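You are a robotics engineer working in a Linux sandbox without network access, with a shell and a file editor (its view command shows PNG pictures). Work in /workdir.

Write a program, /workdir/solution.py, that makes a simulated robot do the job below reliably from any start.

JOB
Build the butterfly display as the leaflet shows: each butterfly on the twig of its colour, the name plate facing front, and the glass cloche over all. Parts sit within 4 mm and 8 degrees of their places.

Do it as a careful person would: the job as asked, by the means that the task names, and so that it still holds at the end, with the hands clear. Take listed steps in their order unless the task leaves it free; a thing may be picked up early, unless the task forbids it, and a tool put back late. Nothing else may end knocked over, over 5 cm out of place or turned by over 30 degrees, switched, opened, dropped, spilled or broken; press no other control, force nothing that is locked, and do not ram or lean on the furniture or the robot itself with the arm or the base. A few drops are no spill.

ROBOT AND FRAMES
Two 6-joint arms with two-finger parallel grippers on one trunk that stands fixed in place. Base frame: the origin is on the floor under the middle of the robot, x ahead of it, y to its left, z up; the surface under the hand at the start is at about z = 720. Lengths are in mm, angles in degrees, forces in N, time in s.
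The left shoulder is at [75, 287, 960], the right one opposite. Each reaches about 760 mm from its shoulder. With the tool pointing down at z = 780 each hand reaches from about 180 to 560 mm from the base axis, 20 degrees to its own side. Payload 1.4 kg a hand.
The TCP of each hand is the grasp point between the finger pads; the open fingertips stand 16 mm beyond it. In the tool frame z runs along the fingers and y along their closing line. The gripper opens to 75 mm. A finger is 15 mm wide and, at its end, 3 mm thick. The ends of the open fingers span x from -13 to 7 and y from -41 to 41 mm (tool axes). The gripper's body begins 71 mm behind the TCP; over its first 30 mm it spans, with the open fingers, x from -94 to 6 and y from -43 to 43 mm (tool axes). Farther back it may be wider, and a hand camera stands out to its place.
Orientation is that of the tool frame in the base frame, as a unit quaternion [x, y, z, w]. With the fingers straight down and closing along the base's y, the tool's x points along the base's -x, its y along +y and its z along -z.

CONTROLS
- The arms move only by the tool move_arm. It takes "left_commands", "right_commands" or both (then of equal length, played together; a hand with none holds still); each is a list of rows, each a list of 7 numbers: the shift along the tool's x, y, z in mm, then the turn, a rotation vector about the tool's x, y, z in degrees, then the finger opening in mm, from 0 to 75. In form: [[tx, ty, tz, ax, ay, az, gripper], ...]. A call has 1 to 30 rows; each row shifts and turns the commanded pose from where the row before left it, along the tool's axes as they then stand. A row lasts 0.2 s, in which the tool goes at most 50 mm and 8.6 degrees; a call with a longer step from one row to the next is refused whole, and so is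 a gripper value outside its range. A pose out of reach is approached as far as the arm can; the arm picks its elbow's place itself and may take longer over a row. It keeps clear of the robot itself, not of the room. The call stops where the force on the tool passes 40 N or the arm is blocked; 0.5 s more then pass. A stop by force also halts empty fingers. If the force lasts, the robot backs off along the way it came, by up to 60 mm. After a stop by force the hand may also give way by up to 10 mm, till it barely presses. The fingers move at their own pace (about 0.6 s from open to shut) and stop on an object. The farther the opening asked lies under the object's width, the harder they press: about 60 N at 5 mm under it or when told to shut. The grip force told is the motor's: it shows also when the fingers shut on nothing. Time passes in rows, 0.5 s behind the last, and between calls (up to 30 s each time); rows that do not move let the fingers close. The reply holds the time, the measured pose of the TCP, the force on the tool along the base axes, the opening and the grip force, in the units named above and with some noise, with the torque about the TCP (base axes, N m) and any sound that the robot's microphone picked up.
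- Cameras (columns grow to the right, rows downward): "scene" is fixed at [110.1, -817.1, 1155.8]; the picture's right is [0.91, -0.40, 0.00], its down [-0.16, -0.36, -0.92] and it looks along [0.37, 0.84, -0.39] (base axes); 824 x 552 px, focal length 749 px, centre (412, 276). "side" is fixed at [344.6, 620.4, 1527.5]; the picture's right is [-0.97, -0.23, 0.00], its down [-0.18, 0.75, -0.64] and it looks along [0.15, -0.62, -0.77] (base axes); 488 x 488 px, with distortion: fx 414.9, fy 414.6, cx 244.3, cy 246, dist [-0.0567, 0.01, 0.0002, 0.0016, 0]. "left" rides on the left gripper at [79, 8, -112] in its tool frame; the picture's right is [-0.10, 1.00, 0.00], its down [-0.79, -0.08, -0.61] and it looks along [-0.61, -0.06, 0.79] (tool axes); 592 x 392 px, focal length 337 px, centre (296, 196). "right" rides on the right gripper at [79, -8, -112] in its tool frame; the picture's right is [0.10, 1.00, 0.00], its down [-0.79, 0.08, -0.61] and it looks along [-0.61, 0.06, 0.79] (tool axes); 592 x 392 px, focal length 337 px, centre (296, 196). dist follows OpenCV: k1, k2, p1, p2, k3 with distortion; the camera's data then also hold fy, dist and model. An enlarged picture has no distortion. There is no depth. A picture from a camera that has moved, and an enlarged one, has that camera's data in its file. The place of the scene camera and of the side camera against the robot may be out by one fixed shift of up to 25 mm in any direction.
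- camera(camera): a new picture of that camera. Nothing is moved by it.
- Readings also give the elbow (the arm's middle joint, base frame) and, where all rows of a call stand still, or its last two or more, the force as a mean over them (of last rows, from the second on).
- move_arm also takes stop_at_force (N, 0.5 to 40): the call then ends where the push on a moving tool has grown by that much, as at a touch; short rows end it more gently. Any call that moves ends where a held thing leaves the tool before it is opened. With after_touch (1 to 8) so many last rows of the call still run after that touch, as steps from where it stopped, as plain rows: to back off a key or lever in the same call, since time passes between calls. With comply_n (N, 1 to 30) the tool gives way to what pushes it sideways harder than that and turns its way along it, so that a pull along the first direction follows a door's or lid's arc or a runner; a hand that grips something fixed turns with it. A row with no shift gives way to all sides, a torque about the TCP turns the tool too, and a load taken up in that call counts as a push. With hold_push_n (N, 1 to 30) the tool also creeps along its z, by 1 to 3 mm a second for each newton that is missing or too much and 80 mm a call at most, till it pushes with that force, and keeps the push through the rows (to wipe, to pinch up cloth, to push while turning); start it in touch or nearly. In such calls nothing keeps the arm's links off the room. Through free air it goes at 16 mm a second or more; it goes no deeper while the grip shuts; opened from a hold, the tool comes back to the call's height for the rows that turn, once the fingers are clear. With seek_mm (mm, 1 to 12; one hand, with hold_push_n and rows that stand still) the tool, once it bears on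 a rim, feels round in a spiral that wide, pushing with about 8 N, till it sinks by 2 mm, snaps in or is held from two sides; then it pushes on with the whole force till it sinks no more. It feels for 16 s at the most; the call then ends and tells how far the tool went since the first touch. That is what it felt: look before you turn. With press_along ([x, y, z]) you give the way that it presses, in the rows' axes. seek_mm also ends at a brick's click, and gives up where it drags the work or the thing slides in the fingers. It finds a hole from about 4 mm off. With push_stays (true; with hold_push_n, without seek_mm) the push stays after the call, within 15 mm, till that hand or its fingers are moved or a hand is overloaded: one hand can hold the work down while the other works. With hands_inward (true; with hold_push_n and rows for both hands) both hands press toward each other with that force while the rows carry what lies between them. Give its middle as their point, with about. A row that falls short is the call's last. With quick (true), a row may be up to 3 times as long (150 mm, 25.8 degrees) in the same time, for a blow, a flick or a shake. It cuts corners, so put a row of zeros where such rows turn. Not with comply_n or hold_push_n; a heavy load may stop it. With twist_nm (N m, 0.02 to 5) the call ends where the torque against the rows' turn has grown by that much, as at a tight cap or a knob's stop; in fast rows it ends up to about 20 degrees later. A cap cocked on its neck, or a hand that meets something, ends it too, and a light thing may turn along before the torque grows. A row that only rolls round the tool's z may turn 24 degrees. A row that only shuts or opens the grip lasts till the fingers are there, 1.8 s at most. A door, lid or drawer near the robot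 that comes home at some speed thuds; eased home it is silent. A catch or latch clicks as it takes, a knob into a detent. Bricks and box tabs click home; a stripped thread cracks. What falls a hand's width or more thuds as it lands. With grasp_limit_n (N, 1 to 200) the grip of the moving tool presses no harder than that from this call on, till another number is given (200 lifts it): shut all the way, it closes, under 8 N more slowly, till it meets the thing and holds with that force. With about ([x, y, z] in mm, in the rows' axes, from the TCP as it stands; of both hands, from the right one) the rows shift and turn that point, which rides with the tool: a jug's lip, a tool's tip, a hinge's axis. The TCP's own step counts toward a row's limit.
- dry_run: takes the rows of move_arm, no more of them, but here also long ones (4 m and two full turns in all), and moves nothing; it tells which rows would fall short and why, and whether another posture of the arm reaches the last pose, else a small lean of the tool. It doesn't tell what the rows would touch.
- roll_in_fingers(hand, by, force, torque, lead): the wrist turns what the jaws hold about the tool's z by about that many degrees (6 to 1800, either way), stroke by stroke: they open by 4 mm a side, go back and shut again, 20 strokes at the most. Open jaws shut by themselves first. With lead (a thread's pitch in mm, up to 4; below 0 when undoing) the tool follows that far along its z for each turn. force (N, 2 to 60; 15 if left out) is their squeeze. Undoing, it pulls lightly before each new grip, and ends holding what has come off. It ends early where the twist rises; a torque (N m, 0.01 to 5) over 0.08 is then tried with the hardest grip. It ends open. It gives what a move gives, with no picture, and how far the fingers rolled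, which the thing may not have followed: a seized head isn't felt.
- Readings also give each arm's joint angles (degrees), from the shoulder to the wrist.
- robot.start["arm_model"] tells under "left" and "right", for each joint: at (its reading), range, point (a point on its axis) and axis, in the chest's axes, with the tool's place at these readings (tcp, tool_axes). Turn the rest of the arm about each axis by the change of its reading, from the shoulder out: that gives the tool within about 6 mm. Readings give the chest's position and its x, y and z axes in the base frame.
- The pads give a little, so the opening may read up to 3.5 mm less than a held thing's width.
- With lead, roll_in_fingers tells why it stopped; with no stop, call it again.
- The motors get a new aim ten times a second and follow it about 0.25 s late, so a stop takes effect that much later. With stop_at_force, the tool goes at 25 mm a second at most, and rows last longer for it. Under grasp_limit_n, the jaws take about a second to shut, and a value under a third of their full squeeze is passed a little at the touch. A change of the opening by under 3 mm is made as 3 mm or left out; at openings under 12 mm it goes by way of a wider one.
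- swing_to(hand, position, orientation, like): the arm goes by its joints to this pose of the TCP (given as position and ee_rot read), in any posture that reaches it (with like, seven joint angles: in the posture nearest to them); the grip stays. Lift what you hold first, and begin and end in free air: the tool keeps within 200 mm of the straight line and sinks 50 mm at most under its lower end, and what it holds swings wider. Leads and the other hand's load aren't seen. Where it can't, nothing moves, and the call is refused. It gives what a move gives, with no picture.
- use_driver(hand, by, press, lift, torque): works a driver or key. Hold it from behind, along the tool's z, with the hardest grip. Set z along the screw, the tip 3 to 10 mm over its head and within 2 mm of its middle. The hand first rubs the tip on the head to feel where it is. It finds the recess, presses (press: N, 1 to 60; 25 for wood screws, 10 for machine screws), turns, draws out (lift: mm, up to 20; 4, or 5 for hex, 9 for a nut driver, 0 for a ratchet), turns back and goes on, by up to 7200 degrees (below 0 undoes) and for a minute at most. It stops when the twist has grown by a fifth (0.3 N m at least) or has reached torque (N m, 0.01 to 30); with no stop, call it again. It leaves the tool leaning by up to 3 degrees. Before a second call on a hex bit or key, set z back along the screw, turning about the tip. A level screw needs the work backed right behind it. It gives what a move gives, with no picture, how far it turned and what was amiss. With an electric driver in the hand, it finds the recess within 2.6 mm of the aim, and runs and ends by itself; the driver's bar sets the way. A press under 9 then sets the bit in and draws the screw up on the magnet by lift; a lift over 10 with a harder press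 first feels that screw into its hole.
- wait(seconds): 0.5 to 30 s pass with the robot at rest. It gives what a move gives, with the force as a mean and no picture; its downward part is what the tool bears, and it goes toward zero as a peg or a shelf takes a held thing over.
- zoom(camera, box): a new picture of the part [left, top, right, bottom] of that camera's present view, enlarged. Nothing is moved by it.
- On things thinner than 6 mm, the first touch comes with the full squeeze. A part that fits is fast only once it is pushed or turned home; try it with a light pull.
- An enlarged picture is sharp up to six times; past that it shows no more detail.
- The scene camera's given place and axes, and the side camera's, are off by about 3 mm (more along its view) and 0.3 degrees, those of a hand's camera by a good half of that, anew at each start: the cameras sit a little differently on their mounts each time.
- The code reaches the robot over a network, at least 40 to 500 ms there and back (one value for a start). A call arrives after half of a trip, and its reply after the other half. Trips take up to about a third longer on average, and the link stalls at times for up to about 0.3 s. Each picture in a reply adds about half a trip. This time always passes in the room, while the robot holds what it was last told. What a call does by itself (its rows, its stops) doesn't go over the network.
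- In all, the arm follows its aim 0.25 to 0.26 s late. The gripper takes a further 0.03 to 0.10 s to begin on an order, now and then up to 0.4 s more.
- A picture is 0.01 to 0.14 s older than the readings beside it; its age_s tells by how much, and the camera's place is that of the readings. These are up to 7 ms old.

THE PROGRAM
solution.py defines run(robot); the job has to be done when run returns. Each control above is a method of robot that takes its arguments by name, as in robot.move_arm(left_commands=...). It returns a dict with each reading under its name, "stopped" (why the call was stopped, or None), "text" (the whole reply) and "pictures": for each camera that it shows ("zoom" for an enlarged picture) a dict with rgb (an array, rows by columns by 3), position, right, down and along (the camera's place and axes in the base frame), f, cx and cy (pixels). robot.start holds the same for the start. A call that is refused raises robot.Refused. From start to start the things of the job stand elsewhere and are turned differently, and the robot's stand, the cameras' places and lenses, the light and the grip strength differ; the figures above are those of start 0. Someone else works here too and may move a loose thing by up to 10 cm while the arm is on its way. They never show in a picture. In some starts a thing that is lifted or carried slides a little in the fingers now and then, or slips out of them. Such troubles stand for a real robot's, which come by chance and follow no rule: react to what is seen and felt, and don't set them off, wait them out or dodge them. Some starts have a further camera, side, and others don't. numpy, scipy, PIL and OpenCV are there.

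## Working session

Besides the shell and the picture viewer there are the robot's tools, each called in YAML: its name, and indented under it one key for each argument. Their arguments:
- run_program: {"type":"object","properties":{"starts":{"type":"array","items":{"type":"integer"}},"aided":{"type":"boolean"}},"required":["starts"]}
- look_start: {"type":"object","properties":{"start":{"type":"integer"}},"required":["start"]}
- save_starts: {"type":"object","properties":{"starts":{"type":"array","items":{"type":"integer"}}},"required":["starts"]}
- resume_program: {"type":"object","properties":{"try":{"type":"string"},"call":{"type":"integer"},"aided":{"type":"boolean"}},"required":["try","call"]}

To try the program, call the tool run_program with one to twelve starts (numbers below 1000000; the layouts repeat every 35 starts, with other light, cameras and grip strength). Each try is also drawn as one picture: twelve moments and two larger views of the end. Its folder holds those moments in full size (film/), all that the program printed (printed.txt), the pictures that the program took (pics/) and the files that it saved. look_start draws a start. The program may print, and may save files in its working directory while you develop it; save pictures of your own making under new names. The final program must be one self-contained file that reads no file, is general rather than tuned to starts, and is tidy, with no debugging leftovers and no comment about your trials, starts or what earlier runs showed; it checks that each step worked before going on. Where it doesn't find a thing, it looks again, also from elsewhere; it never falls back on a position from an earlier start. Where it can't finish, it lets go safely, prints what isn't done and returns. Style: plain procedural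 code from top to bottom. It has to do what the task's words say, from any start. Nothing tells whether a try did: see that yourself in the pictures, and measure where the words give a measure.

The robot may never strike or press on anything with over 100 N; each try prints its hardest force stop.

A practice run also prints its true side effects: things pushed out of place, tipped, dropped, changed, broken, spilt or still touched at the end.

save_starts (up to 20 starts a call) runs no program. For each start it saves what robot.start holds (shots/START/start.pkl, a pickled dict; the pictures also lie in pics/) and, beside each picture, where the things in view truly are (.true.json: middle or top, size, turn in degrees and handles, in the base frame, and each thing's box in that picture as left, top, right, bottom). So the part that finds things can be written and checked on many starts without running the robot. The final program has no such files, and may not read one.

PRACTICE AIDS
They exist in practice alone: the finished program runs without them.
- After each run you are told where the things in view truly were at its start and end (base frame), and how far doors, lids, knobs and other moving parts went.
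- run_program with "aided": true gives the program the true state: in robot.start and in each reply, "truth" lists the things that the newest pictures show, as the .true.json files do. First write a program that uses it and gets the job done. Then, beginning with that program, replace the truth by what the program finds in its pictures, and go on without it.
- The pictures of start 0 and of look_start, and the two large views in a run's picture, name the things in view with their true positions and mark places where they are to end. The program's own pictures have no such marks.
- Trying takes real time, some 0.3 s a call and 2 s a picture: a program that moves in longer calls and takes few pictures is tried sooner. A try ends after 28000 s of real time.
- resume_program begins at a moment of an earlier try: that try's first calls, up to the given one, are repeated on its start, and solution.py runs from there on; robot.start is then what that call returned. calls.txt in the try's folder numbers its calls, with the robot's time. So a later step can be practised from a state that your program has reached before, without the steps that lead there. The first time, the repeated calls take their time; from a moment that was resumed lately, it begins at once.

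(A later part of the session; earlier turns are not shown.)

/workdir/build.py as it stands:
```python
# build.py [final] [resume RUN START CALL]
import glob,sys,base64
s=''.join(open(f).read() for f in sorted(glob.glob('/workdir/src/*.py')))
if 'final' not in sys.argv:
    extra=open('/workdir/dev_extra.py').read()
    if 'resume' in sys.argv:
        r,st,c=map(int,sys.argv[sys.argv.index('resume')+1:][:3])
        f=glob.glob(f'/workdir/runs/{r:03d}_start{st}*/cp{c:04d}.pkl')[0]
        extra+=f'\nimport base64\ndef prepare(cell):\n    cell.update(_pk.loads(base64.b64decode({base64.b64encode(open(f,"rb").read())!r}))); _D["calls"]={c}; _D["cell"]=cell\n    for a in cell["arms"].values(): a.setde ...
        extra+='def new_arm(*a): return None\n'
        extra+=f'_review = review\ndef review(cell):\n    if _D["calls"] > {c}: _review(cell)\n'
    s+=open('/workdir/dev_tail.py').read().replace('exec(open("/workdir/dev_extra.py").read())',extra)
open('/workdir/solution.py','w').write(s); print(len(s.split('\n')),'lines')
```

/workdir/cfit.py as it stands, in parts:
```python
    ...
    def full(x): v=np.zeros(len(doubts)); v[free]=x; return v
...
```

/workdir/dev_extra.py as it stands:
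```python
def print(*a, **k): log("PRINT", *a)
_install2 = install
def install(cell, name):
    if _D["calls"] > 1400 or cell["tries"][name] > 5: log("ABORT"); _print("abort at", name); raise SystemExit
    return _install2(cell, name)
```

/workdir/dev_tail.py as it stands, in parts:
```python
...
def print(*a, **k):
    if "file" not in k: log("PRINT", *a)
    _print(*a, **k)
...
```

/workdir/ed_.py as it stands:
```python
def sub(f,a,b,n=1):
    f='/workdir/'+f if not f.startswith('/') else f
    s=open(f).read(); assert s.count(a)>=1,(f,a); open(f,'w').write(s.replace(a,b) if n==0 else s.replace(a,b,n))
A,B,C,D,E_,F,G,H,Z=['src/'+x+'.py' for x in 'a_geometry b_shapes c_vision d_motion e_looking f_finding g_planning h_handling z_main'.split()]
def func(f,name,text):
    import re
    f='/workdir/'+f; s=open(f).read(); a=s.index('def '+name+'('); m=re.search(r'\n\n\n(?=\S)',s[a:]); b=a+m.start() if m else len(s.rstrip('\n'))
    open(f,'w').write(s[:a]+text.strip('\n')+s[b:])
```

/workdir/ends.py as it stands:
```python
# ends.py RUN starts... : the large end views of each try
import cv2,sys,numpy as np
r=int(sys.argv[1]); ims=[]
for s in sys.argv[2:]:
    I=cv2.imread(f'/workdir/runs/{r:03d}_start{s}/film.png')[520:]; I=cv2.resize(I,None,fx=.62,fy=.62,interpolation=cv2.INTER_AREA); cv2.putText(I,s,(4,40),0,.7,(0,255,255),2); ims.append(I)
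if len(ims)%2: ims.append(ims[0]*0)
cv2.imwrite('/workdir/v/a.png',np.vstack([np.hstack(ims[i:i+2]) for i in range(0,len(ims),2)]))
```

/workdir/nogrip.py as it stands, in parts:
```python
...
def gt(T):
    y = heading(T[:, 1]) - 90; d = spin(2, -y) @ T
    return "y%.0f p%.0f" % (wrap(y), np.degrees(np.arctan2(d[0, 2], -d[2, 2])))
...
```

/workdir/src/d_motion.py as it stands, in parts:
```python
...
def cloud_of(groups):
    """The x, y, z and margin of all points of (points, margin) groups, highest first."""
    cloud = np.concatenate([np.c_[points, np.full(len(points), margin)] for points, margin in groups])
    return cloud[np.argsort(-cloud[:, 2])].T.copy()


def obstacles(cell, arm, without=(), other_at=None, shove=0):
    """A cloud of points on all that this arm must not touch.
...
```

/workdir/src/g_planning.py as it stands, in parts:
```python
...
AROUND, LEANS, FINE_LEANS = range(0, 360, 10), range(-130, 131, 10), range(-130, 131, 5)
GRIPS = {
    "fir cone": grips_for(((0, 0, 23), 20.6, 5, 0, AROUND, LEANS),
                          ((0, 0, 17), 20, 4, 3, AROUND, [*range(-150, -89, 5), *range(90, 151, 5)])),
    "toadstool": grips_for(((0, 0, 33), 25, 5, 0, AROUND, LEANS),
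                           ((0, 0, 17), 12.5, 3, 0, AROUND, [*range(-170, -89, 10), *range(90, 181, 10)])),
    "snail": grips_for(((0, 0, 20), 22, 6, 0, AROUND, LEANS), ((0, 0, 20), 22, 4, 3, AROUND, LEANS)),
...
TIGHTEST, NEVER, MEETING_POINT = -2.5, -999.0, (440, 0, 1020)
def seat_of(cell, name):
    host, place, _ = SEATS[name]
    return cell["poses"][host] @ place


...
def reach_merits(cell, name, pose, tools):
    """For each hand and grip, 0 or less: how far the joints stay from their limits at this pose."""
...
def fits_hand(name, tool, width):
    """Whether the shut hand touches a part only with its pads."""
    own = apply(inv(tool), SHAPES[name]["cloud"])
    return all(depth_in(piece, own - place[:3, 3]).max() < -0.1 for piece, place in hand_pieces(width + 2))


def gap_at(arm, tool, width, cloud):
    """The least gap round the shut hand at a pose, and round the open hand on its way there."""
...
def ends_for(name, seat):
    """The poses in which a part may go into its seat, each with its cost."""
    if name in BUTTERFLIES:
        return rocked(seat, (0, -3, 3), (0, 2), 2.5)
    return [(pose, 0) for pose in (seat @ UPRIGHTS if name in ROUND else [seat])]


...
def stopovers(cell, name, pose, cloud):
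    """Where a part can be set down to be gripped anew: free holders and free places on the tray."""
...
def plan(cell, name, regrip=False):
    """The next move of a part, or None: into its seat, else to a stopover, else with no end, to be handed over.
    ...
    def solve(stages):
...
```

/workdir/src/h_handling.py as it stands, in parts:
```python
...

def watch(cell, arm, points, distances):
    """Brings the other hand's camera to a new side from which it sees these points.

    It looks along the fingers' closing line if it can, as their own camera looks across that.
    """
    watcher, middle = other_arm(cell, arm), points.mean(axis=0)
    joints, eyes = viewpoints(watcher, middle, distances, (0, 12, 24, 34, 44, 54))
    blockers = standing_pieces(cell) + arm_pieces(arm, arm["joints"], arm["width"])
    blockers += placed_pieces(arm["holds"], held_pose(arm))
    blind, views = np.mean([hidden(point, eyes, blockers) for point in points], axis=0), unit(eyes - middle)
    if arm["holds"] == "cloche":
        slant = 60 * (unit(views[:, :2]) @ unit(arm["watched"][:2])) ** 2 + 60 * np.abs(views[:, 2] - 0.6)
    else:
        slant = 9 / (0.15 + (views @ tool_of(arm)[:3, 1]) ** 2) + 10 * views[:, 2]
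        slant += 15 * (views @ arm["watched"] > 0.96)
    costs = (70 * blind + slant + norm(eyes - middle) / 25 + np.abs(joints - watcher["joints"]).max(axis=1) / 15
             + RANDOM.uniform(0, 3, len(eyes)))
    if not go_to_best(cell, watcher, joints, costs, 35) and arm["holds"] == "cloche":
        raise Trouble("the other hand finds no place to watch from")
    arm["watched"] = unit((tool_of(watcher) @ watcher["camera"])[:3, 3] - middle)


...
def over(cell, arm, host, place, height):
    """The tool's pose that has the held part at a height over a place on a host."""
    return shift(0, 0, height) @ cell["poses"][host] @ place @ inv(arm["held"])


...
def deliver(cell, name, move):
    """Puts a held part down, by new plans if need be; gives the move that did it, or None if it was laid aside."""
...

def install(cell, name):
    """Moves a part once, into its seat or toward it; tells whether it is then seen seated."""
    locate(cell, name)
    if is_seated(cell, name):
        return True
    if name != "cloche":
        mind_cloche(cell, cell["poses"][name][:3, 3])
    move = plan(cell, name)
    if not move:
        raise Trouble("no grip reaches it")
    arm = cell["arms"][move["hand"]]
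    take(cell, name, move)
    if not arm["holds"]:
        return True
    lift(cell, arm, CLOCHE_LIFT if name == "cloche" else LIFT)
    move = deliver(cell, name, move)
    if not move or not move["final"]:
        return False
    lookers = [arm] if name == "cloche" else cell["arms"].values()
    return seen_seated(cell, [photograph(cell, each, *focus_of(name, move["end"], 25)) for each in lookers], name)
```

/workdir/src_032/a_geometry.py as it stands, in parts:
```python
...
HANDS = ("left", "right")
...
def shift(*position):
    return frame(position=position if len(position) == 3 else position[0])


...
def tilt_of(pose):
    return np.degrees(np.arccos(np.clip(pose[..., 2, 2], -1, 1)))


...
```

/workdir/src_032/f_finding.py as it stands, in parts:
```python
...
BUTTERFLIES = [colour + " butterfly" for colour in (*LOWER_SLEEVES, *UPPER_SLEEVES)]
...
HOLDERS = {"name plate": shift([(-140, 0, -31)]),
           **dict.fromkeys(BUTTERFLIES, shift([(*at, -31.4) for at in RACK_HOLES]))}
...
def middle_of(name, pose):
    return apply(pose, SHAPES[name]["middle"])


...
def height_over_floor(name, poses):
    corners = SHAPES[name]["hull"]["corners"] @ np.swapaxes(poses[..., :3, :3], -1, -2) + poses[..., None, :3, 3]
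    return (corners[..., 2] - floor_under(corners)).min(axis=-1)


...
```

```bash
cd /workdir && export OMP_NUM_THREADS=1 && diff -r src_032 src | head -330
```

```text
diff -r src_032/d_motion.py src/d_motion.py
152,153c152,156
< def obstacles(cell, arm, without=(), other_at=None):
<     """Points on all that this arm must not touch, highest first; each with a margin.
---
> def cloud_of(groups):
>     """The x, y, z and margin of all points of (points, margin) groups, highest first."""
>     cloud = np.concatenate([np.c_[points, np.full(len(points), margin)] for points, margin in groups])
>     return cloud[np.argsort(-cloud[:, 2])].T.copy()
> 
155,156c158,162
<     The leaflet stands behind the tray and all parts. The other arm counts as standing
<     at the joint angles other_at, if they are given.
---
> def obstacles(cell, arm, without=(), other_at=None, shove=0):
>     """A cloud of points on all that this arm must not touch.
> 
>     The leaflet stands behind the tray and all parts. The other arm counts as standing at the
>     joint angles other_at, if they are given. Loose parts may be pushed aside by shove mm.
161c167,168
<     groups += [(points, 4 * (name == "cloche")) for name, points in things.items() if name not in without]
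---
>     margins = {"cloche": 4, **{name: -shove for name in KEY_COLOURS if name not in cell["done"]}}
>     groups += [(points, margins.get(name, 0)) for name, points in things.items() if name not in without]
167,168c174
<     cloud = np.concatenate([np.c_[points, np.full(len(points), margin)] for points, margin in groups])
<     return cloud[np.argsort(-cloud[:, 2])].T.copy()
---
>     return cloud_of(groups)
diff -r src_032/g_planning.py src/g_planning.py
36c36,37
<         for headings, extra in (((90, -90), 0), ((79, 101, -79, -101), 1.5), ((0, 12, -12, 180, 168, -168), 6))])),
---
>         for headings, extra in (((90, -90), 0), ((79, 101, -79, -101), 1.5))],
>         ((0, 0, 1), 4, 3.5, 6, AROUND, [*range(-150, -89, 10), *range(90, 151, 10)]))),
56c57
< TIGHTEST, NEVER = -2.5, -999.0
---
> TIGHTEST, NEVER, MEETING_POINT = -2.5, -999.0, (440, 0, 1020)
128c129
<     free = cKDTree(cloud[:2, (cloud[2] < 100) & (cloud[2] > TRAY + 1)].T).query(spots[:, :2])[0]
---
>     free = cKDTree(cloud[:2, (cloud[2] < 180) & (cloud[2] > TRAY + 1)].T).query(spots[:, :2])[0]
141c142
<     attitudes = [frame(pose[:3, :3])] if name not in HOLDERS or tilt_of(pose) > 45 else []
---
>     attitudes = [frame(pose[:3, :3])] if name not in HOLDERS or (name == "name plate" and tilt_of(pose) > 45) else []
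166c167
<     """The next move of a part: into its seat, or to a stopover if no one grip will do; None if there is none.
---
>     """The next move of a part, or None: into its seat, else to a stopover, else with no end, to be handed over.
170c171,172
<     cloud, holder = obstacles(cell, cell["arms"]["left"], [name]), holder_of(cell, name)
---
>     holder, tries = holder_of(cell, name), cell["tries"][name]
>     cloud = obstacles(cell, cell["arms"]["left"], [name], shove=2 * max(tries - 4, 0))
172c174
<     costs = costs + RANDOM.uniform(0, 6 * max(cell["tries"][name] - 1, 0), len(costs))
---
>     costs = costs + RANDOM.uniform(0, 6 * max(tries - 1, 0), len(costs))
221,222c223,225
<         if holder and len(stops) and merit < NEVER / 2:
<             merit, chain = solve([starts, stops])
---
>         if not holder:
>             picked = solve([starts[:1], starts[:1]])
>             merit, chain = max((merit, chain), (picked[0] - (25 if name in BUTTERFLIES else 100), picked[1]))
228c231,257
<                 end=poses[end], final=end in ends, merit=merit)
---
>                 end=None if end in starts else poses[end], final=end in ends, merit=merit)
> 
> 
> def plan_hand_over(cell, giver):
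>     """A pose in free air for the held part, and the other hand's grip on it there: best one that reaches its seat."""
>     name, taker, cloud = giver["holds"], other_arm(cell, giver), obstacles(cell, giver)
>     tools, widths, costs = (GRIPS[name][key] for key in ("tools", "widths", "costs"))
>     ends = [pose for pose, _ in ends_for(name, seat_of(cell, name))]
>     merits = np.array([reach_merits(cell, name, pose, tools)[HANDS.index(taker["hand"])] for pose in ends])
>     given, poses = inv(giver["held"]), shift(apply(giver["mount"], MEETING_POINT)) @ ATTITUDES
>     hand = cloud_of([(apply(given @ place, piece["skin"][:, :3]), 0)
>                      for piece, place in hand_pieces(giver["width"] + SPARE_OPENING)])
>     options = []
>     for tool, width, cost, merit, end in zip(tools, widths, costs, merits.max(axis=0), merits.argmax(axis=0)):
>         pieces = [(piece, tool @ place) for piece, place in hand_pieces(width + SPARE_OPENING)]
>         if clearance(pieces, hand, 8, False) >= 8 and fits_hand(name, tool, width):
>             stages = [(arm, poses @ grip @ shift(0, 0, -back))
>                       for arm, grip in ((giver, given), (taker, tool)) for back in (0, BACK_OFF)]
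>             rooms = np.min([joint_room(rough_joints(arm, stage)) - 60 * stage[:, 2, 2].clip(0) for arm, stage in stages], 0)
>             gap = max(gap_at(taker, ends[end] @ tool, width, cloud) if merit > NEVER / 2 else NEVER, -10)
>             if rooms.max() > 4:
>                 merit = max(merit, -12) + 3 * gap + min(rooms.max(), 12) - cost / 5 + RANDOM.uniform(0, 3)
>                 options.append((merit, poses[rooms.argmax()], tool, width))
>     if not options:
>         raise Trouble("the other hand cannot take it")
>     _, pose, tool, width = max(options, key=lambda option: option[0])
>     return pose, dict(hand=taker["hand"], tool=tool, width=width, aim=np.eye(4))
diff -r src_032/h_handling.py src/h_handling.py
5c5
< HOVER, GENTLE_GRIP, FULL_GRIP, CLOCHE_MASS = 12.0, 40, 200, 0.54
---
> HOVER, EMPTY, GENTLE_GRIP, FULL_GRIP, CLOCHE_MASS = 12.0, 0.4, 40, 200, 0.54
11,14c11,14
<     """Notices when the fingers have lost their part, and notes where that was."""
<     if arm["holds"] and not max(arm["gripped"] - 5, 1.5) < arm["width"] < arm["gripped"] + 5:
<         name, place = arm["holds"], tool_of(arm)[:2, 3]
<         cell["hints"][name] = place
---
>     """Notices when the fingers have lost their part, or when it has slid down and they have it by a thinner place."""
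>     name = arm["holds"]
>     if name and arm["width"] < EMPTY:
>         cell["hints"][name] = place = tool_of(arm)[:2, 3]
19a20,22
>     if name and arm["width"] < arm["gripped"] - 5:
>         slid = shift(0, 0, -30 if name in BUTTERFLIES else -10) @ held_pose(arm)
>         arm.update(held=inv(tool_of(arm)) @ slid, gripped=arm["width"])
58c61
<     """Grips a part as planned and lifts it, unless the last looks on the way show it seated."""
---
>     """Grips a part as planned, unless the last looks on the way show it seated."""
73c76
<     if not max(move["width"] - 4.5, 1.5) < arm["width"] < move["width"] + 4:
---
>     if not max(move["width"] - 4.5, EMPTY) < arm["width"] < move["width"] + 4:
81c84,99
<     lift(cell, arm, CLOCHE_LIFT if name == "cloche" else LIFT)
---
> 
> 
> def hand_over(cell, giver):
>     """Passes the held part to the other hand."""
>     name, (pose, move) = giver["holds"], plan_hand_over(cell, giver)
>     travel(cell, giver, motor_joints(giver, pose @ inv(giver["held"])))
>     settle(cell, giver, pose @ inv(giver["held"]), 3, 1)
>     check_hold(cell, giver)
>     cell["poses"][name] = held_pose(giver)
>     try:
>         take(cell, name, move)
>     finally:
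>         cell["poses"].pop(name, None)
>     giver["holds"] = None
>     back_off(cell, giver)
>     stand_back(cell, giver)
144,145c162,164
<             depths = [shift(side * 3 * (widening - 1) * view) @ start for side in (-1, 1) if name != "cloche"]
<             fit = best_from([search(pictures, name, [start], widening * doubt, blockers)[0], *depths])
---
>             others = [shift(side * (widening - 1) * step) @ start
>                       for side in (-1, 1) for step in (3 * view, 5 * UP) if name != "cloche"]
>             fit = best_from([search(pictures, name, [start], widening * doubt, blockers)[0], *others])
186a206
>     check_hold(cell, arm)
351,353c371,372
< def deliver(cell, arm, move):
<     """Puts the held part down, by new plans if need be; gives the move that did it, or None if it was laid aside."""
<     name = arm["holds"]
---
> def deliver(cell, name, move):
>     """Puts a held part down, by new plans if need be; gives the move that did it, or None if it was laid aside."""
354a374
>         arm, passing = holder_of(cell, name), not move or move["end"] is None
356,357c376,379
<             put(cell, arm, move)
<             return move
---
>             if not passing:
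>                 put(cell, arm, move)
>                 return move
>             hand_over(cell, arm)
360c382
<             if not arm["holds"]:
---
>             if not holder_of(cell, name):
363c385,386
<             recover(cell, arm, move, trouble, attempt)
---
>             if not passing:
>                 recover(cell, arm, move, trouble, attempt)
365,367c388
<         if not move:
<             break
<     return set_down(cell, arm)
---
>     return set_down(cell, holder_of(cell, name))
379c400
<         raise Trouble("no grip reaches both the part and its seat")
---
>         raise Trouble("no grip reaches it")
384c405,406
<     move = deliver(cell, arm, move)
---
>     lift(cell, arm, CLOCHE_LIFT if name == "cloche" else LIFT)
>     move = deliver(cell, name, move)
```

```bash
cd /workdir && export OMP_NUM_THREADS=1 && cp -r src src_handover && python3 - <<'EOF'
exec(open('/workdir/ed_.py').read())
import re
s=open(G).read(); s=s[:s.index('\n\ndef plan_hand_over')]; open(G,'w').write(s)
sub(G,"""        ((0, 0, 1), 4, 3.5, 6, AROUND, [*range(-150, -89, 10), *range(90, 151, 10)]))),""",
"""        *[((0, 0, height), 12, bite, 6, (0, 12, -12, 180, 168, -168), FINE_LEANS) for height, bite in ((17, 3), (14, 0))])),""")
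sub(G,"TIGHTEST, NEVER, MEETING_POINT = -2.5, -999.0, (440, 0, 1020)","TIGHTEST, NEVER = -2.5, -999.0")
sub(G,"""if name not in HOLDERS or (name == "name plate" and tilt_of(pose) > 45) else []""","""if name not in HOLDERS or tilt_of(pose) > 45 else []""")
sub(G,"""The next move of a part, or None: into its seat, else to a stopover, else with no end, to be handed over.""","""The next move of a part: into its seat, or to a stopover if no one grip will do; None if there is none.""")
sub(G,"""        if not holder:
            picked = solve([starts[:1], starts[:1]])
            merit, chain = max((merit, chain), (picked[0] - (25 if name in BUTTERFLIES else 100), picked[1]))
""","""        if holder and len(stops) and merit < NEVER / 2:
            merit, chain = solve([starts, stops])
""")
sub(G,"end=None if end in starts else poses[end], final","end=poses[end], final")
s=open(H).read(); a=s.index('def hand_over'); b=s.index('def watch('); open(H,'w').write(s[:a]+s[b:])
old=open('src_032/h_handling.py').read()
a=old.index('def deliver'); b=old.index('\n\n\ndef install')
func(H,'deliver',old[a:b])
sub(H,"move = deliver(cell, name, move)","move = deliver(cell, arm, move)")
sub(H,'no grip reaches it','no grip reaches both the part and its seat')
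s=open(D).read(); a=s.index('def cloud_of'); b=s.index('def obstacles('); open(D,'w').write(s[:a]+s[b:])
sub(D,"    return cloud_of(groups)","""    cloud = np.concatenate([np.c_[points, np.full(len(points), margin)] for points, margin in groups])
    return cloud[np.argsort(-cloud[:, 2])].T.copy()""")
EOF
python3 build.py; cat > t.py <<'EOF'
exec(open('/workdir/nogrip.py').read().split("if __name__")[0])
for s,n,name,cell in cases:
    if 'butter' not in name: continue
    cell['tries'][name]=1
    now=cell['poses'][name]
    print(s,n,name,middle_of(name,now).round(),now[:3,2].round(2),now[:3,0].round(2))
    for k in range(4):
        t=time.time(); mv=plan(cell,name)
        print('    ',mv and (mv['hand'],gt(mv['tool']),mv['tool'][:3,3].round(),mv['final'],round(mv['merit']),mv['end'][:3,3].round(),mv['end'][:3,2].round(2)),'%.0fs'%(time.time()-t))
        if not mv or mv['final']: break
        cell['poses'][name]=mv['end']
EOF
timeout 560 python3 t.py
```

```text
2414 lines
51 943 orange butterfly [ -60. -241.  -36.] [ 0.1  -0.99 -0.13] [-0.06  0.13 -0.99]
     ('right', 'y0 p95', array([-16.,   0.,  13.]), False, -74, array([-157.,   83.,  -28.]), array([ 0.24,  0.96, -0.13])) 3s
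     ('left', 'y0 p70', array([-15.,   0.,  19.]), True, -42, array([  4., -52.,  21.]), array([ 0.01, -0.01,  1.  ])) 0s
51 953 green butterfly [   3. -273.  -31.] [-0.26 -0.95  0.18] [-0.53 -0.02 -0.85]
     ('right', 'y-168 p-45', array([-11.,  -2.,  25.]), False, -135, array([  55., -290.,  -31.]), array([0., 0., 1.])) 26s
     ('right', 'y-90 p5', array([-0.,  1., 32.]), True, -35, array([ 45., -26.,  21.]), array([-0.02, -0.01,  1.  ])) 0s
52 382 white butterfly [  53. -116.  -16.] [ 0.1  -0.62  0.78] [ 0.88 -0.31 -0.36]
     None 0s
54 524 white butterfly [ -57. -206.  -33.] [-0.16  0.98 -0.11] [ 0.01 -0.11 -0.99]
     None 7s
54 787 green butterfly [ -59. -106.   33.] [-0.3  -0.93 -0.2 ] [-0.23 -0.13  0.96]
     None 1s
55 753 green butterfly [  99. -121.  -34.] [ 0.41 -0.9  -0.14] [-0.05  0.13 -0.99]
     None 7s
55 1025 white butterfly [ 76. 107.  -5.] [ 0.54 -0.69 -0.47] [0.71 0.08 0.7 ]
     None 8s
58 678 orange butterfly [-132.   27.  -24.] [ 0.89  0.18 -0.43] [-0.43 -0.04 -0.9 ]
     ('left', 'y0 p110', array([-15.,   0.,   9.]), False, -86, array([-151.,  136.,  -12.]), array([ 0.02, -0.9 , -0.43])) 2s
     ('left', 'y12 p75', array([-15.,  -3.,  18.]), True, -56, array([  4., -52.,  21.]), array([ 0.01, -0.01,  1.  ])) 0s
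```

```bash
cd /workdir && export OMP_NUM_THREADS=1 && cat > t.py <<'EOF'
exec(open('/workdir/nogrip.py').read().split("if __name__")[0])
import collections
for s,n,name,cell in cases:
    if (s,n)!=(54,524): continue
    cell['tries'][name]=1
    now=cell['poses'][name]; now=shift(0,0,max(-height_over_floor(name,now),0))@now
    cloud=obstacles(cell,cell['arms']['left'],[name]); G=GRIPS[name]
    fit=np.array([fits_hand(name,t,w) for t,w in zip(G['tools'],G['widths'])])
    across=np.abs(G['tools'][:,1,1])>0.99
    stops=[p for p,_ in stopovers(cell,name,now,cloud)]
    groups={'now':[now],'lying':[p for p in stops if tilt_of(p)>45][::3],'rack':[p for p in stops if tilt_of(p)<45],'seat':[p for p,_ in ends_for(name,seat_of(cell,name))]}
    for k,ps in groups.items():
        best=collections.defaultdict(lambda:-9)
        for p in ps:
            M=reach_merits(cell,name,p,G['tools'])
            for a,g in zip(*np.nonzero((M>NEVER/2)&fit&across)):
                key=int(gt(G['tools'][g]).split('p')[1])
                if best[key]<3: best[key]=max(best[key],round(gap_at(cell['arms'][HANDS[a]],p@G['tools'][g],12,cloud),1),-8)
        print(k,len(ps),sorted((a,float(b)) for a,b in best.items()))
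EOF
timeout 560 python3 t.py
```

```text
now 1 [(-130, -8.0), (-125, -8.0), (-120, -8.0), (-115, -8.0), (-110, -4.2), (-105, 1.9), (-100, 2.3), (-95, 0.6), (-90, -0.5), (-85, -0.5), (-80, -0.5), (-75, -0.4), (-70, -0.2), (-65, -0.0), (-60, 0.3), (-55, -6.6), (-50, -8.0), (-45, -8.0), (65, -0.9), (70, 0.4), (75, -0.4), (80, -0.4), (85, -0.4), (90, -0.4), (95, -0.3), (100, -0.0), (105, 0.3), (110, 0.8), (115, 1.1), (120, 2.0), (125, -0.2), (130, -8.0)]
lying 48 [(-130, 3.5), (-125, 3.8), (-120, 4.3), (-115, 4.8), (-110, 3.1), (-105, 4.8), (-100, 3.0), (-95, 3.2), (-90, 5.9), (-85, 5.4), (-80, 4.8), (-75, 4.3), (-70, 3.8), (-65, 3.3), (-60, 2.8), (-55, 2.4), (-50, 2.0), (-45, 1.6), (65, 3.5), (70, 4.0), (75, 4.5), (80, 5.0), (85, 5.5), (90, 6.0), (95, 3.2), (100, 6.0), (105, 5.7), (110, 5.1), (115, 4.6), (120, 4.1), (125, 3.6), (130, 3.1)]
rack 36 [(-50, -6.5), (-45, -3.4), (-40, -3.2), (-35, -2.8), (-30, -3.0)]
seat 6 [(65, -7.6), (70, -6.8), (75, -7.2)]
```

```bash
cd /workdir && export OMP_NUM_THREADS=1 && python3 - <<'EOF'
exec(open('/workdir/ed_.py').read())
sub(G,"((17, 3), (14, 0))","((17, 3), (17, 1))")
EOF
python3 build.py; timeout 560 python3 t.py;  cat > t2.py <<'EOF'
exec(open('/workdir/nogrip.py').read().split("if __name__")[0])
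for s,n,name,cell in cases:
    if 'butter' not in name: continue
    cell['tries'][name]=1
    now=cell['poses'][name]
    print(s,n,name,middle_of(name,now).round(),now[:3,2].round(2),now[:3,0].round(2))
    for k in range(4):
        t=time.time(); mv=plan(cell,name)
        print('    ',mv and (mv['hand'],gt(mv['tool']),mv['tool'][:3,3].round(),mv['final'],round(mv['merit']),mv['end'][:3,3].round(),mv['end'][:3,2].round(2)),'%.0fs'%(time.time()-t))
        if not mv or mv['final']: break
        cell['poses'][name]=mv['end']
EOF
timeout 400 python3 t2.py
```

```text
2414 lines
now 1 [(-130, -8.0), (-125, -8.0), (-120, -8.0), (-115, -8.0), (-110, -4.2), (-105, 1.4), (-100, 1.0), (-95, -0.4), (-90, -0.7), (-85, -0.7), (-80, -0.6), (-75, -0.5), (-70, -0.2), (-65, 0.1), (-60, 0.4), (-55, -7.6), (-50, -8.0), (-45, -8.0), (75, -0.5), (80, -0.5), (85, -0.6), (90, -0.7), (95, -0.6), (100, -0.4), (105, -0.1), (110, 0.3), (115, 0.8), (120, 1.1), (125, -2.9), (130, -8.0)]
lying 48 [(-130, 2.3), (-125, 2.7), (-120, 3.0), (-115, 3.5), (-110, 3.1), (-105, 4.4), (-100, 3.0), (-95, 3.2), (-90, 4.6), (-85, 4.1), (-80, 3.5), (-75, 3.0), (-70, 2.6), (-65, 2.1), (-60, 1.7), (-55, 1.3), (-50, 0.9), (-45, 0.6), (75, 3.2), (80, 3.7), (85, 4.2), (90, 4.7), (95, 3.2), (100, 4.9), (105, 4.4), (110, 3.8), (115, 3.3), (120, 2.9), (125, 2.4), (130, 2.0)]
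rack 36 [(-50, -5.2), (-45, -3.1), (-40, -2.9), (-35, -2.9)]
seat 6 [(75, -6.4), (80, -7.6)]
51 943 orange butterfly [ -60. -241.  -36.] [ 0.1  -0.99 -0.13] [-0.06  0.13 -0.99]
     None 9s
51 953 green butterfly [   3. -273.  -31.] [-0.26 -0.95  0.18] [-0.53 -0.02 -0.85]
     None 24s
52 382 white butterfly [  53. -116.  -16.] [ 0.1  -0.62  0.78] [ 0.88 -0.31 -0.36]
     None 0s
54 524 white butterfly [ -57. -206.  -33.] [-0.16  0.98 -0.11] [ 0.01 -0.11 -0.99]
     None 7s
54 787 green butterfly [ -59. -106.   33.] [-0.3  -0.93 -0.2 ] [-0.23 -0.13  0.96]
     None 1s
55 753 green butterfly [  99. -121.  -34.] [ 0.41 -0.9  -0.14] [-0.05  0.13 -0.99]
     None 7s
55 1025 white butterfly [ 76. 107.  -5.] [ 0.54 -0.69 -0.47] [0.71 0.08 0.7 ]
     None 8s
58 678 orange butterfly [-132.   27.  -24.] [ 0.89  0.18 -0.43] [-0.43 -0.04 -0.9 ]
     None 2s
```

```bash
cd /workdir && export OMP_NUM_THREADS=1 && python3 - <<'EOF'
exec(open('/workdir/ed_.py').read())
sub(G,"((17, 3), (17, 1))","((18, 2), (14, 0))")
EOF
python3 build.py; timeout 500 python3 dry.py 26/37 2>&1 | tail -22; for r in 025 026 027; do ls -d runs/${r}_* | tr '\n' ' '; done
```

```text
2414 lines
s/026_start37/cp0077.pkl 22s calls 404 rows 2740 pics 269: fir  -2l y-90 p40 | snai -3l y20 p40 | toad -36l y0 p130 ->STOP[-150.  111.  -26.] t77 | toad -2r y0 p60 | name -1r y90 p0 | lowe 0r y0 p30 | blue -5r y-90 p-15 | whit -9r y-90 p-20 | gree -10r y-101 p-5 | oran -9r y101 p-5 | uppe -6r y90 p60 | pink -14r y79 p35 | yell -8r y-90 p0 | purp -8r y-90 p-15 | teal -8r y-101 p-15 | red  -7r y-90 p-5 | cloc -3l y-60 p75
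runs/025_start11 runs/025_start14 runs/025_start21 runs/025_start22 runs/025_start24 runs/025_start4 runs/026_start14 runs/026_start22 runs/026_start24 runs/026_start37 runs/026_start50 runs/026_start53 runs/027_start36 runs/027_start40 runs/027_start41 runs/027_start43 runs/027_start45 runs/027_start47 
```

run_program:
  starts: [79,86,87,89,90,93]

```text
start 79: the program ran to its end; ended at 1167 s after 865 calls; force stops 0; side effects: none; picture: runs/033_start79/film.png
truly, at the start (base frame, mm): round cloche base middle [431.0, -158.0, 747.0], turned -90.0 degrees; lower branch middle [362.0, 32.0, 765.0], turned -90.0 degrees; blue butterfly middle [410.0, -418.0, 763.0], turned -90.0 degrees; orange butterfly middle [485.0, -448.0, 763.0], turned -90.0 degrees; white butterfly middle [335.0, -463.0, 763.0], turned -90.0 degrees; green butterfly middle [485.0, -298.0, 763.0], turned -90.0 degrees; upper branch middle [470.0, 27.0, 764.0], turned -90.0 degrees; yellow butterfly middle [335.0, -538.0, 763.0], turned -90.0 degrees; red butterfly middle [485.0, -373.0, 763.0], turned -90.0 degrees; pink butterfly middle [335.0, -388.0, 763.0], turned -90.0 degrees; teal butterfly middle [410.0, -493.0, 763.0], turned -90.0 degrees; purple butterfly middle [410.0, -343.0, 763.0], turned -90.0 degrees; snail shell middle [340.0, 325.0, 735.0], turned 58.0 degrees; toadstool middle [368.0, 148.0, 750.0], turned -90.0 degrees; fir cone middle [299.0, 275.0, 751.0], turned 70.0 degrees; butterfly name plate middle [291.0, -158.0, 748.0], turned -90.0 degrees
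truly, at the end (base frame, mm): round cloche base middle [431.0, -158.0, 747.0], turned -90.0 degrees; lower branch middle [450.0, -158.0, 784.0], turned -90.0 degrees; blue butterfly middle [436.0, -105.0, 816.0], turned -90.0 degrees; orange butterfly middle [434.0, -209.0, 816.0], turned -91.0 degrees; white butterfly middle [475.0, -133.0, 816.0], turned -89.0 degrees; green butterfly middle [474.0, -182.0, 816.0], turned -90.0 degrees; upper branch middle [431.0, -158.0, 837.0], turned -90.0 degrees; yellow butterfly middle [407.0, -128.0, 870.0], turned -91.0 degrees; red butterfly middle [408.0, -187.0, 870.0], turned -90.0 degrees; pink butterfly middle [457.0, -123.0, 870.0], turned -91.0 degrees; teal butterfly middle [455.0, -191.0, 870.0], turned -90.0 degrees; purple butterfly middle [434.0, -159.0, 889.0], turned -90.0 degrees; snail shell middle [396.0, -158.0, 773.0], turned -38.0 degrees; toadstool middle [397.0, -115.0, 778.0], turned 123.0 degrees; fir cone middle [396.0, -201.0, 779.0], turned -81.0 degrees; butterfly name plate middle [371.0, -158.0, 771.0], turned -90.0 degrees

start 86: the program ran to its end; ended at 1263 s after 937 calls; force stops 0; side effects: none; picture: runs/033_start86/film.png
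truly, at the start (base frame, mm): round cloche base middle [478.0, -54.0, 747.0], turned -90.0 degrees; lower branch middle [409.0, 136.0, 765.0], turned -90.0 degrees; blue butterfly middle [458.0, -314.0, 763.0], turned -90.0 degrees; orange butterfly middle [533.0, -344.0, 763.0], turned -90.0 degrees; white butterfly middle [383.0, -359.0, 763.0], turned -90.0 degrees; green butterfly middle [533.0, -194.0, 763.0], turned -90.0 degrees; upper branch middle [550.0, 126.0, 768.0], turned -90.0 degrees; yellow butterfly middle [383.0, -434.0, 763.0], turned -90.0 degrees; red butterfly middle [533.0, -269.0, 763.0], turned -90.0 degrees; pink butterfly middle [383.0, -284.0, 763.0], turned -90.0 degrees; teal butterfly middle [458.0, -389.0, 763.0], turned -90.0 degrees; purple butterfly middle [458.0, -239.0, 763.0], turned -90.0 degrees; snail shell middle [376.0, 416.0, 735.0], turned -12.0 degrees; toadstool middle [338.0, 197.0, 750.0], turned 72.0 degrees; fir cone middle [339.0, 406.0, 742.0], turned 27.0 degrees; butterfly name plate middle [338.0, -54.0, 748.0], turned -90.0 degrees
truly, at the end (base frame, mm): round cloche base middle [478.0, -54.0, 747.0], turned -90.0 degrees; lower branch middle [498.0, -54.0, 784.0], turned -91.0 degrees; blue butterfly middle [484.0, -3.0, 816.0], turned -93.0 degrees; orange butterfly middle [482.0, -106.0, 816.0], turned -90.0 degrees; white butterfly middle [525.0, -28.0, 816.0], turned -91.0 degrees; green butterfly middle [524.0, -79.0, 816.0], turned -91.0 degrees; upper branch middle [479.0, -54.0, 837.0], turned -91.0 degrees; yellow butterfly middle [454.0, -22.0, 870.0], turned -91.0 degrees; red butterfly middle [454.0, -83.0, 870.0], turned -90.0 degrees; pink butterfly middle [505.0, -21.0, 870.0],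 turned -91.0 degrees; teal butterfly middle [501.0, -89.0, 870.0], turned -91.0 degrees; purple butterfly middle [483.0, -54.0, 889.0], turned -91.0 degrees; snail shell middle [444.0, -55.0, 773.0], turned 2.0 degrees; toadstool middle [444.0, -11.0, 778.0], turned 167.0 degrees; fir cone middle [444.0, -98.0, 779.0], turned -142.0 degrees; butterfly name plate middle [418.0, -55.0, 771.0], turned -90.0 degrees

start 87: the program ran to its end; ended at 1195 s after 891 calls; force stops 0; side effects: none; picture: runs/033_start87/film.png
truly, at the start (base frame, mm): round cloche base middle [522.0, 0.0, 747.0], turned -90.0 degrees; lower branch middle [387.0, 172.0, 750.0], turned -84.0 degrees; blue butterfly middle [502.0, -260.0, 763.0], turned -90.0 degrees; orange butterfly middle [577.0, -290.0, 763.0], turned -90.0 degrees; white butterfly middle [427.0, -305.0, 763.0], turned -90.0 degrees; green butterfly middle [577.0, -140.0, 763.0], turned -90.0 degrees; upper branch middle [641.0, 180.0, 764.0], turned -131.0 degrees; yellow butterfly middle [427.0, -380.0, 763.0], turned -90.0 degrees; red butterfly middle [577.0, -215.0, 763.0], turned -90.0 degrees; pink butterfly middle [427.0, -230.0, 763.0], turned -90.0 degrees; teal butterfly middle [502.0, -335.0, 763.0], turned -90.0 degrees; purple butterfly middle [502.0, -185.0, 763.0], turned -90.0 degrees; snail shell middle [497.0, 208.0, 744.0], turned -55.0 degrees; toadstool middle [511.0, 484.0, 741.0], turned 115.0 degrees; fir cone middle [377.0, 342.0, 751.0], turned 20.0 degrees; butterfly name plate middle [382.0, 0.0, 748.0], turned -90.0 degrees
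truly, at the end (base frame, mm): round cloche base middle [522.0, 0.0, 747.0], turned -90.0 degrees; lower branch middle [543.0, 0.0, 784.0], turned -91.0 degrees; blue butterfly middle [529.0, 52.0, 816.0], turned -92.0 degrees; orange butterfly middle [526.0, -53.0, 816.0], turned -91.0 degrees; white butterfly middle [566.0, 26.0, 816.0], turned -92.0 degrees; green butterfly middle [566.0, -25.0, 816.0], turned -93.0 degrees; upper branch middle [523.0, 0.0, 837.0], turned -91.0 degrees; yellow butterfly middle [501.0, 32.0, 870.0], turned -88.0 degrees; red butterfly middle [500.0, -30.0, 870.0], turned -91.0 degrees; pink butterfly middle [547.0, 34.0, 870.0], turned -91.0 degrees; teal butterfly middle [547.0, -34.0, 870.0], turned -90.0 degrees; purple butterfly middle [526.0, -1.0, 889.0], turned -91.0 degrees; snail shell middle [488.0, 0.0, 773.0], turned -43.0 degrees; toadstool middle [488.0, 43.0, 778.0], turned -7.0 degrees; fir cone middle [488.0, -43.0, 779.0], turned -142.0 degrees; butterfly name plate middle [462.0, 0.0, 771.0], turned -90.0 degrees

start 89: the program ran to its end; ended at 1167 s after 841 calls; force stops 0; side effects: none; picture: runs/033_start89/film.png
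truly, at the start (base frame, mm): round cloche base middle [475.0, -57.0, 747.0], turned -92.0 degrees; lower branch middle [414.0, 136.0, 765.0], turned -92.0 degrees; blue butterfly middle [444.0, -316.0, 763.0], turned -92.0 degrees; orange butterfly middle [518.0, -349.0, 763.0], turned -92.0 degrees; white butterfly middle [367.0, -358.0, 763.0], turned -92.0 degrees; green butterfly middle [524.0, -199.0, 763.0], turned -92.0 degrees; upper branch middle [555.0, 120.0, 768.0], turned -92.0 degrees; yellow butterfly middle [364.0, -433.0, 763.0], turned -92.0 degrees; red butterfly middle [521.0, -274.0, 763.0], turned -92.0 degrees; pink butterfly middle [371.0, -283.0, 763.0], turned -92.0 degrees; teal butterfly middle [441.0, -391.0, 763.0], turned -92.0 degrees; purple butterfly middle [447.0, -241.0, 763.0], turned -92.0 degrees; snail shell middle [427.0, 309.0, 744.0], turned 160.0 degrees; toadstool middle [351.0, 345.0, 750.0], turned -178.0 degrees; fir cone middle [338.0, 253.0, 751.0], turned -90.0 degrees; butterfly name plate middle [335.0, -51.0, 748.0], turned -92.0 degrees
truly, at the end (base frame, mm): round cloche base middle [475.0, -57.0, 747.0], turned -92.0 degrees; lower branch middle [495.0, -57.0, 784.0], turned -92.0 degrees; blue butterfly middle [479.0, -5.0, 816.0], turned -94.0 degrees; orange butterfly middle [477.0, -110.0, 816.0], turned -92.0 degrees; white butterfly middle [522.0, -32.0, 816.0], turned -93.0 degrees; green butterfly middle [520.0, -83.0, 816.0], turned -93.0 degrees; upper branch middle [476.0, -56.0, 837.0], turned -93.0 degrees; yellow butterfly middle [454.0, -27.0, 870.0], turned -93.0 degrees; red butterfly middle [450.0, -84.0, 870.0], turned -96.0 degrees; pink butterfly middle [503.0, -22.0, 870.0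], turned -93.0 degrees; teal butterfly middle [500.0, -91.0, 870.0], turned -93.0 degrees; purple butterfly middle [478.0, -56.0, 889.0], turned -94.0 degrees; snail shell middle [441.0, -56.0, 773.0], turned 142.0 degrees; toadstool middle [443.0, -12.0, 778.0], turned -153.0 degrees; fir cone middle [439.0, -98.0, 779.0], turned -50.0 degrees; butterfly name plate middle [415.0, -55.0, 771.0], turned -92.0 degrees

start 90: the program ran to its end; ended at 1403 s after 899 calls; force stops 0; side effects: none; picture: runs/033_start90/film.png
truly, at the start (base frame, mm): round cloche base middle [472.0, -100.0, 747.0], turned -90.0 degrees; lower branch middle [357.0, 91.0, 761.0], turned -59.0 degrees; blue butterfly middle [452.0, -360.0, 763.0], turned -90.0 degrees; orange butterfly middle [527.0, -390.0, 763.0], turned -90.0 degrees; white butterfly middle [377.0, -405.0, 763.0], turned -90.0 degrees; green butterfly middle [527.0, -240.0, 763.0], turned -90.0 degrees; upper branch middle [596.0, 73.0, 764.0], turned 110.0 degrees; yellow butterfly middle [377.0, -480.0, 763.0], turned -90.0 degrees; red butterfly middle [527.0, -315.0, 763.0], turned -90.0 degrees; pink butterfly middle [377.0, -330.0, 763.0], turned -90.0 degrees; teal butterfly middle [452.0, -435.0, 763.0], turned -90.0 degrees; purple butterfly middle [452.0, -285.0, 763.0], turned -90.0 degrees; snail shell middle [480.0, 113.0, 744.0], turned -99.0 degrees; toadstool middle [360.0, 381.0, 741.0], turned -157.0 degrees; fir cone middle [419.0, 264.0, 751.0], turned -176.0 degrees; butterfly name plate middle [332.0, -100.0, 748.0], turned -90.0 degrees
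truly, at the end (base frame, mm): round cloche base middle [472.0, -100.0, 747.0], turned -90.0 degrees; lower branch middle [492.0, -101.0, 784.0], turned -92.0 degrees; blue butterfly middle [477.0, -50.0, 816.0], turned -91.0 degrees; orange butterfly middle [473.0, -151.0, 816.0], turned -90.0 degrees; white butterfly middle [519.0, -75.0, 816.0], turned -90.0 degrees; green butterfly middle [517.0, -128.0, 816.0], turned -91.0 degrees; upper branch middle [473.0, -100.0, 837.0], turned -90.0 degrees; yellow butterfly middle [449.0, -70.0, 870.0], turned -90.0 degrees; red butterfly middle [451.0, -129.0, 870.0], turned -89.0 degrees; pink butterfly middle [496.0, -67.0, 870.0], turned -90.0 degrees; teal butterfly middle [497.0, -135.0, 870.0], turned -90.0 degrees; purple butterfly middle [478.0, -101.0, 889.0], turned -89.0 degrees; snail shell middle [438.0, -100.0, 773.0], turned -138.0 degrees; toadstool middle [438.0, -57.0, 778.0], turned 33.0 degrees; fir cone middle [438.0, -143.0, 779.0], turned 73.0 degrees; butterfly name plate middle [412.0, -100.0, 771.0], turned -90.0 degrees

start 93: the program ran to its end; ended at 1398 s after 948 calls; force stops 0; side effects: none; picture: runs/033_start93/film.png
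truly, at the start (base frame, mm): round cloche base middle [469.0, -42.0, 747.0], turned -91.0 degrees; lower branch middle [312.0, 113.0, 759.0], turned -77.0 degrees; blue butterfly middle [444.0, -302.0, 763.0], turned -91.0 degrees; orange butterfly middle [519.0, -333.0, 763.0], turned -91.0 degrees; white butterfly middle [368.0, -345.0, 763.0], turned -91.0 degrees; green butterfly middle [521.0, -183.0, 763.0], turned -91.0 degrees; upper branch middle [511.0, 143.0, 764.0], turned -106.0 degrees; yellow butterfly middle [367.0, -420.0, 763.0], turned -91.0 degrees; red butterfly middle [520.0, -258.0, 763.0], turned -91.0 degrees; pink butterfly middle [370.0, -270.0, 763.0], turned -91.0 degrees; teal butterfly middle [443.0, -376.0, 763.0], turned -91.0 degrees; purple butterfly middle [446.0, -227.0, 763.0], turned -91.0 degrees; snail shell middle [335.0, 241.0, 744.0], turned 27.0 degrees; toadstool middle [413.0, 418.0, 741.0], turned -35.0 degrees; fir cone middle [329.0, 442.0, 742.0], turned -35.0 degrees; butterfly name plate middle [329.0, -39.0, 748.0], turned -91.0 degrees
truly, at the end (base frame, mm): round cloche base middle [469.0, -42.0, 747.0], turned -91.0 degrees; lower branch middle [489.0, -42.0, 784.0], turned -90.0 degrees; blue butterfly middle [473.0, 10.0, 816.0], turned -89.0 degrees; orange butterfly middle [473.0, -94.0, 816.0], turned -92.0 degrees; white butterfly middle [514.0, -17.0, 816.0], turned -88.0 degrees; green butterfly middle [515.0, -67.0, 816.0], turned -92.0 degrees; upper branch middle [471.0, -42.0, 837.0], turned -91.0 degrees; yellow butterfly middle [448.0, -10.0, 870.0], turned -92.0 degrees; red butterfly middle [446.0, -70.0, 870.0], turned -91.0 degrees; pink butterfly middle [496.0, -10.0, 870.0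], turned -91.0 degrees; teal butterfly middle [493.0, -77.0, 870.0], turned -94.0 degrees; purple butterfly middle [473.0, -43.0, 889.0], turned -96.0 degrees; snail shell middle [435.0, -41.0, 773.0], turned -132.0 degrees; toadstool middle [436.0, 2.0, 778.0], turned 86.0 degrees; fir cone middle [434.0, -85.0, 779.0], turned 28.0 degrees; butterfly name plate middle [409.0, -41.0, 771.0], turned -91.0 degrees
```

```bash
cd /workdir; for s in 79 86 87 89 90 93; do echo == $s; grep -hE "DROP|PRINT|ABORT| ! |STOP|is_seated cloche" runs/033_start$s/log.txt | cut -c1-200; done; python3 ends.py 33 79 86 87 89 90 93; cp -r src src_033
```

```text
== 79
[389 552s] PRINT white butterfly: it does not go in; trying again
[769 1026s] is_seated cloche False [ 56.4 348.9 -25.    0.4   0.   -0. ] (0.0s)
[773 1031s] is_seated cloche False [ 56.2 350.2 -23.4   0.4   0.   -0. ] (0.0s)
[863 1160s] is_seated cloche True [ 2.1 -1.6  0.9  0.   0.  -0. ] (0.0s)
[865 1168s] PRINT The display is complete.
[865 1168s] PRINT calls 865 robot time 1168 real 1825 cpu 166 rss 514
== 86
[251 371s] PRINT name plate: it does not go in; trying again
[766 1028s] PRINT red butterfly: it does not go in; trying again
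[784 1048s] PRINT red butterfly: it does not go in; trying again
[801 1067s] PRINT red butterfly: it does not go in; trying again
[842 1130s] is_seated cloche False [ 78.3 308.6 -28.1  -0.1   0.3   0. ] (0.0s)
[847 1136s] is_seated cloche False [ 76.8 306.4 -26.5  -0.1   0.3   0. ] (0.0s)
[935 1256s] is_seated cloche True [ 0.5 -1.2  0.9  0.   0.   0. ] (0.0s)
[937 1263s] PRINT The display is complete.
[937 1263s] PRINT calls 937 robot time 1263 real 2021 cpu 185 rss 509
== 87
[449 617s] PRINT orange butterfly: it does not go in; trying again
[756 1005s] PRINT red butterfly: it does not go in; trying again
[798 1063s] is_seated cloche False [ 57.8 349.8 -27.9   0.    0.2  -0. ] (0.0s)
[802 1070s] is_seated cloche False [ 57.7 347.6 -26.6   0.    0.2  -0. ] (0.0s)
[889 1190s] is_seated cloche True [ 1.2 -0.1  0.1 -0.   0.   0. ] (0.0s)
[891 1195s] PRINT The display is complete.
[891 1195s] PRINT calls 891 robot time 1195 real 1843 cpu 151 rss 508
== 89
[720 982s] PRINT red butterfly: it does not go in; trying again
[761 1044s] is_seated cloche False [ 57.3 351.  -28.1   0.3   0.3   0. ] (0.0s)
[767 1054s] is_seated cloche False [ 57.1 348.5 -26.9   0.3   0.3   0. ] (0.0s)
[839 1161s] is_seated cloche True [ 0.4 -1.1 -0.3  0.   0.   0. ] (0.0s)
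[841 1167s] PRINT The display is complete.
[841 1167s] PRINT calls 841 robot time 1167 real 1794 cpu 149 rss 513
== 90
[482 759s] PRINT orange butterfly: it does not go in; trying again
[524 824s] plan upper branch merit -20 left [ 0  0 64] y135 p45 STOP [-151. -123.  -36.    0.   -0.  120.] (2.8s)
[805 1255s] is_seated cloche False [ 56.7 350.  -28.3   0.    0.4  -0. ] (0.0s)
[810 1265s] is_seated cloche False [ 55.  347.5 -26.8   0.1   0.4  -0. ] (0.0s)
[897 1395s] is_seated cloche True [ 1.1 -1.2  0.3  0.   0.  -0. ] (0.0s)
[899 1403s] PRINT The display is complete.
[899 1403s] PRINT calls 899 robot time 1403 real 2030 cpu 151 rss 502
== 93
[286 466s] plan lower branch merit -72 right [40 26 42] y-15 p-90 STOP [-125. -147.  -21.  -31.  -91.  -40.] (3.9s)
[307 504s] plan lower branch merit -32 left [ 0 52 41] y45 p-45 STOP [-85. 190. -32.   0.   0. 180.] (1.6s)
[860 1258s] is_seated cloche False [ 57.  349.4 -28.1   0.1   0.2   0. ] (0.0s)
[865 1265s] is_seated cloche False [ 57.6 348.1 -26.4   0.1   0.2   0. ] (0.0s)
[946 1391s] is_seated cloche True [ 0.4 -0.6 -0.3  0.   0.   0. ] (0.0s)
[948 1398s] PRINT The display is complete.
[948 1398s] PRINT calls 948 robot time 1398 real 2037 cpu 157 rss 517
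```

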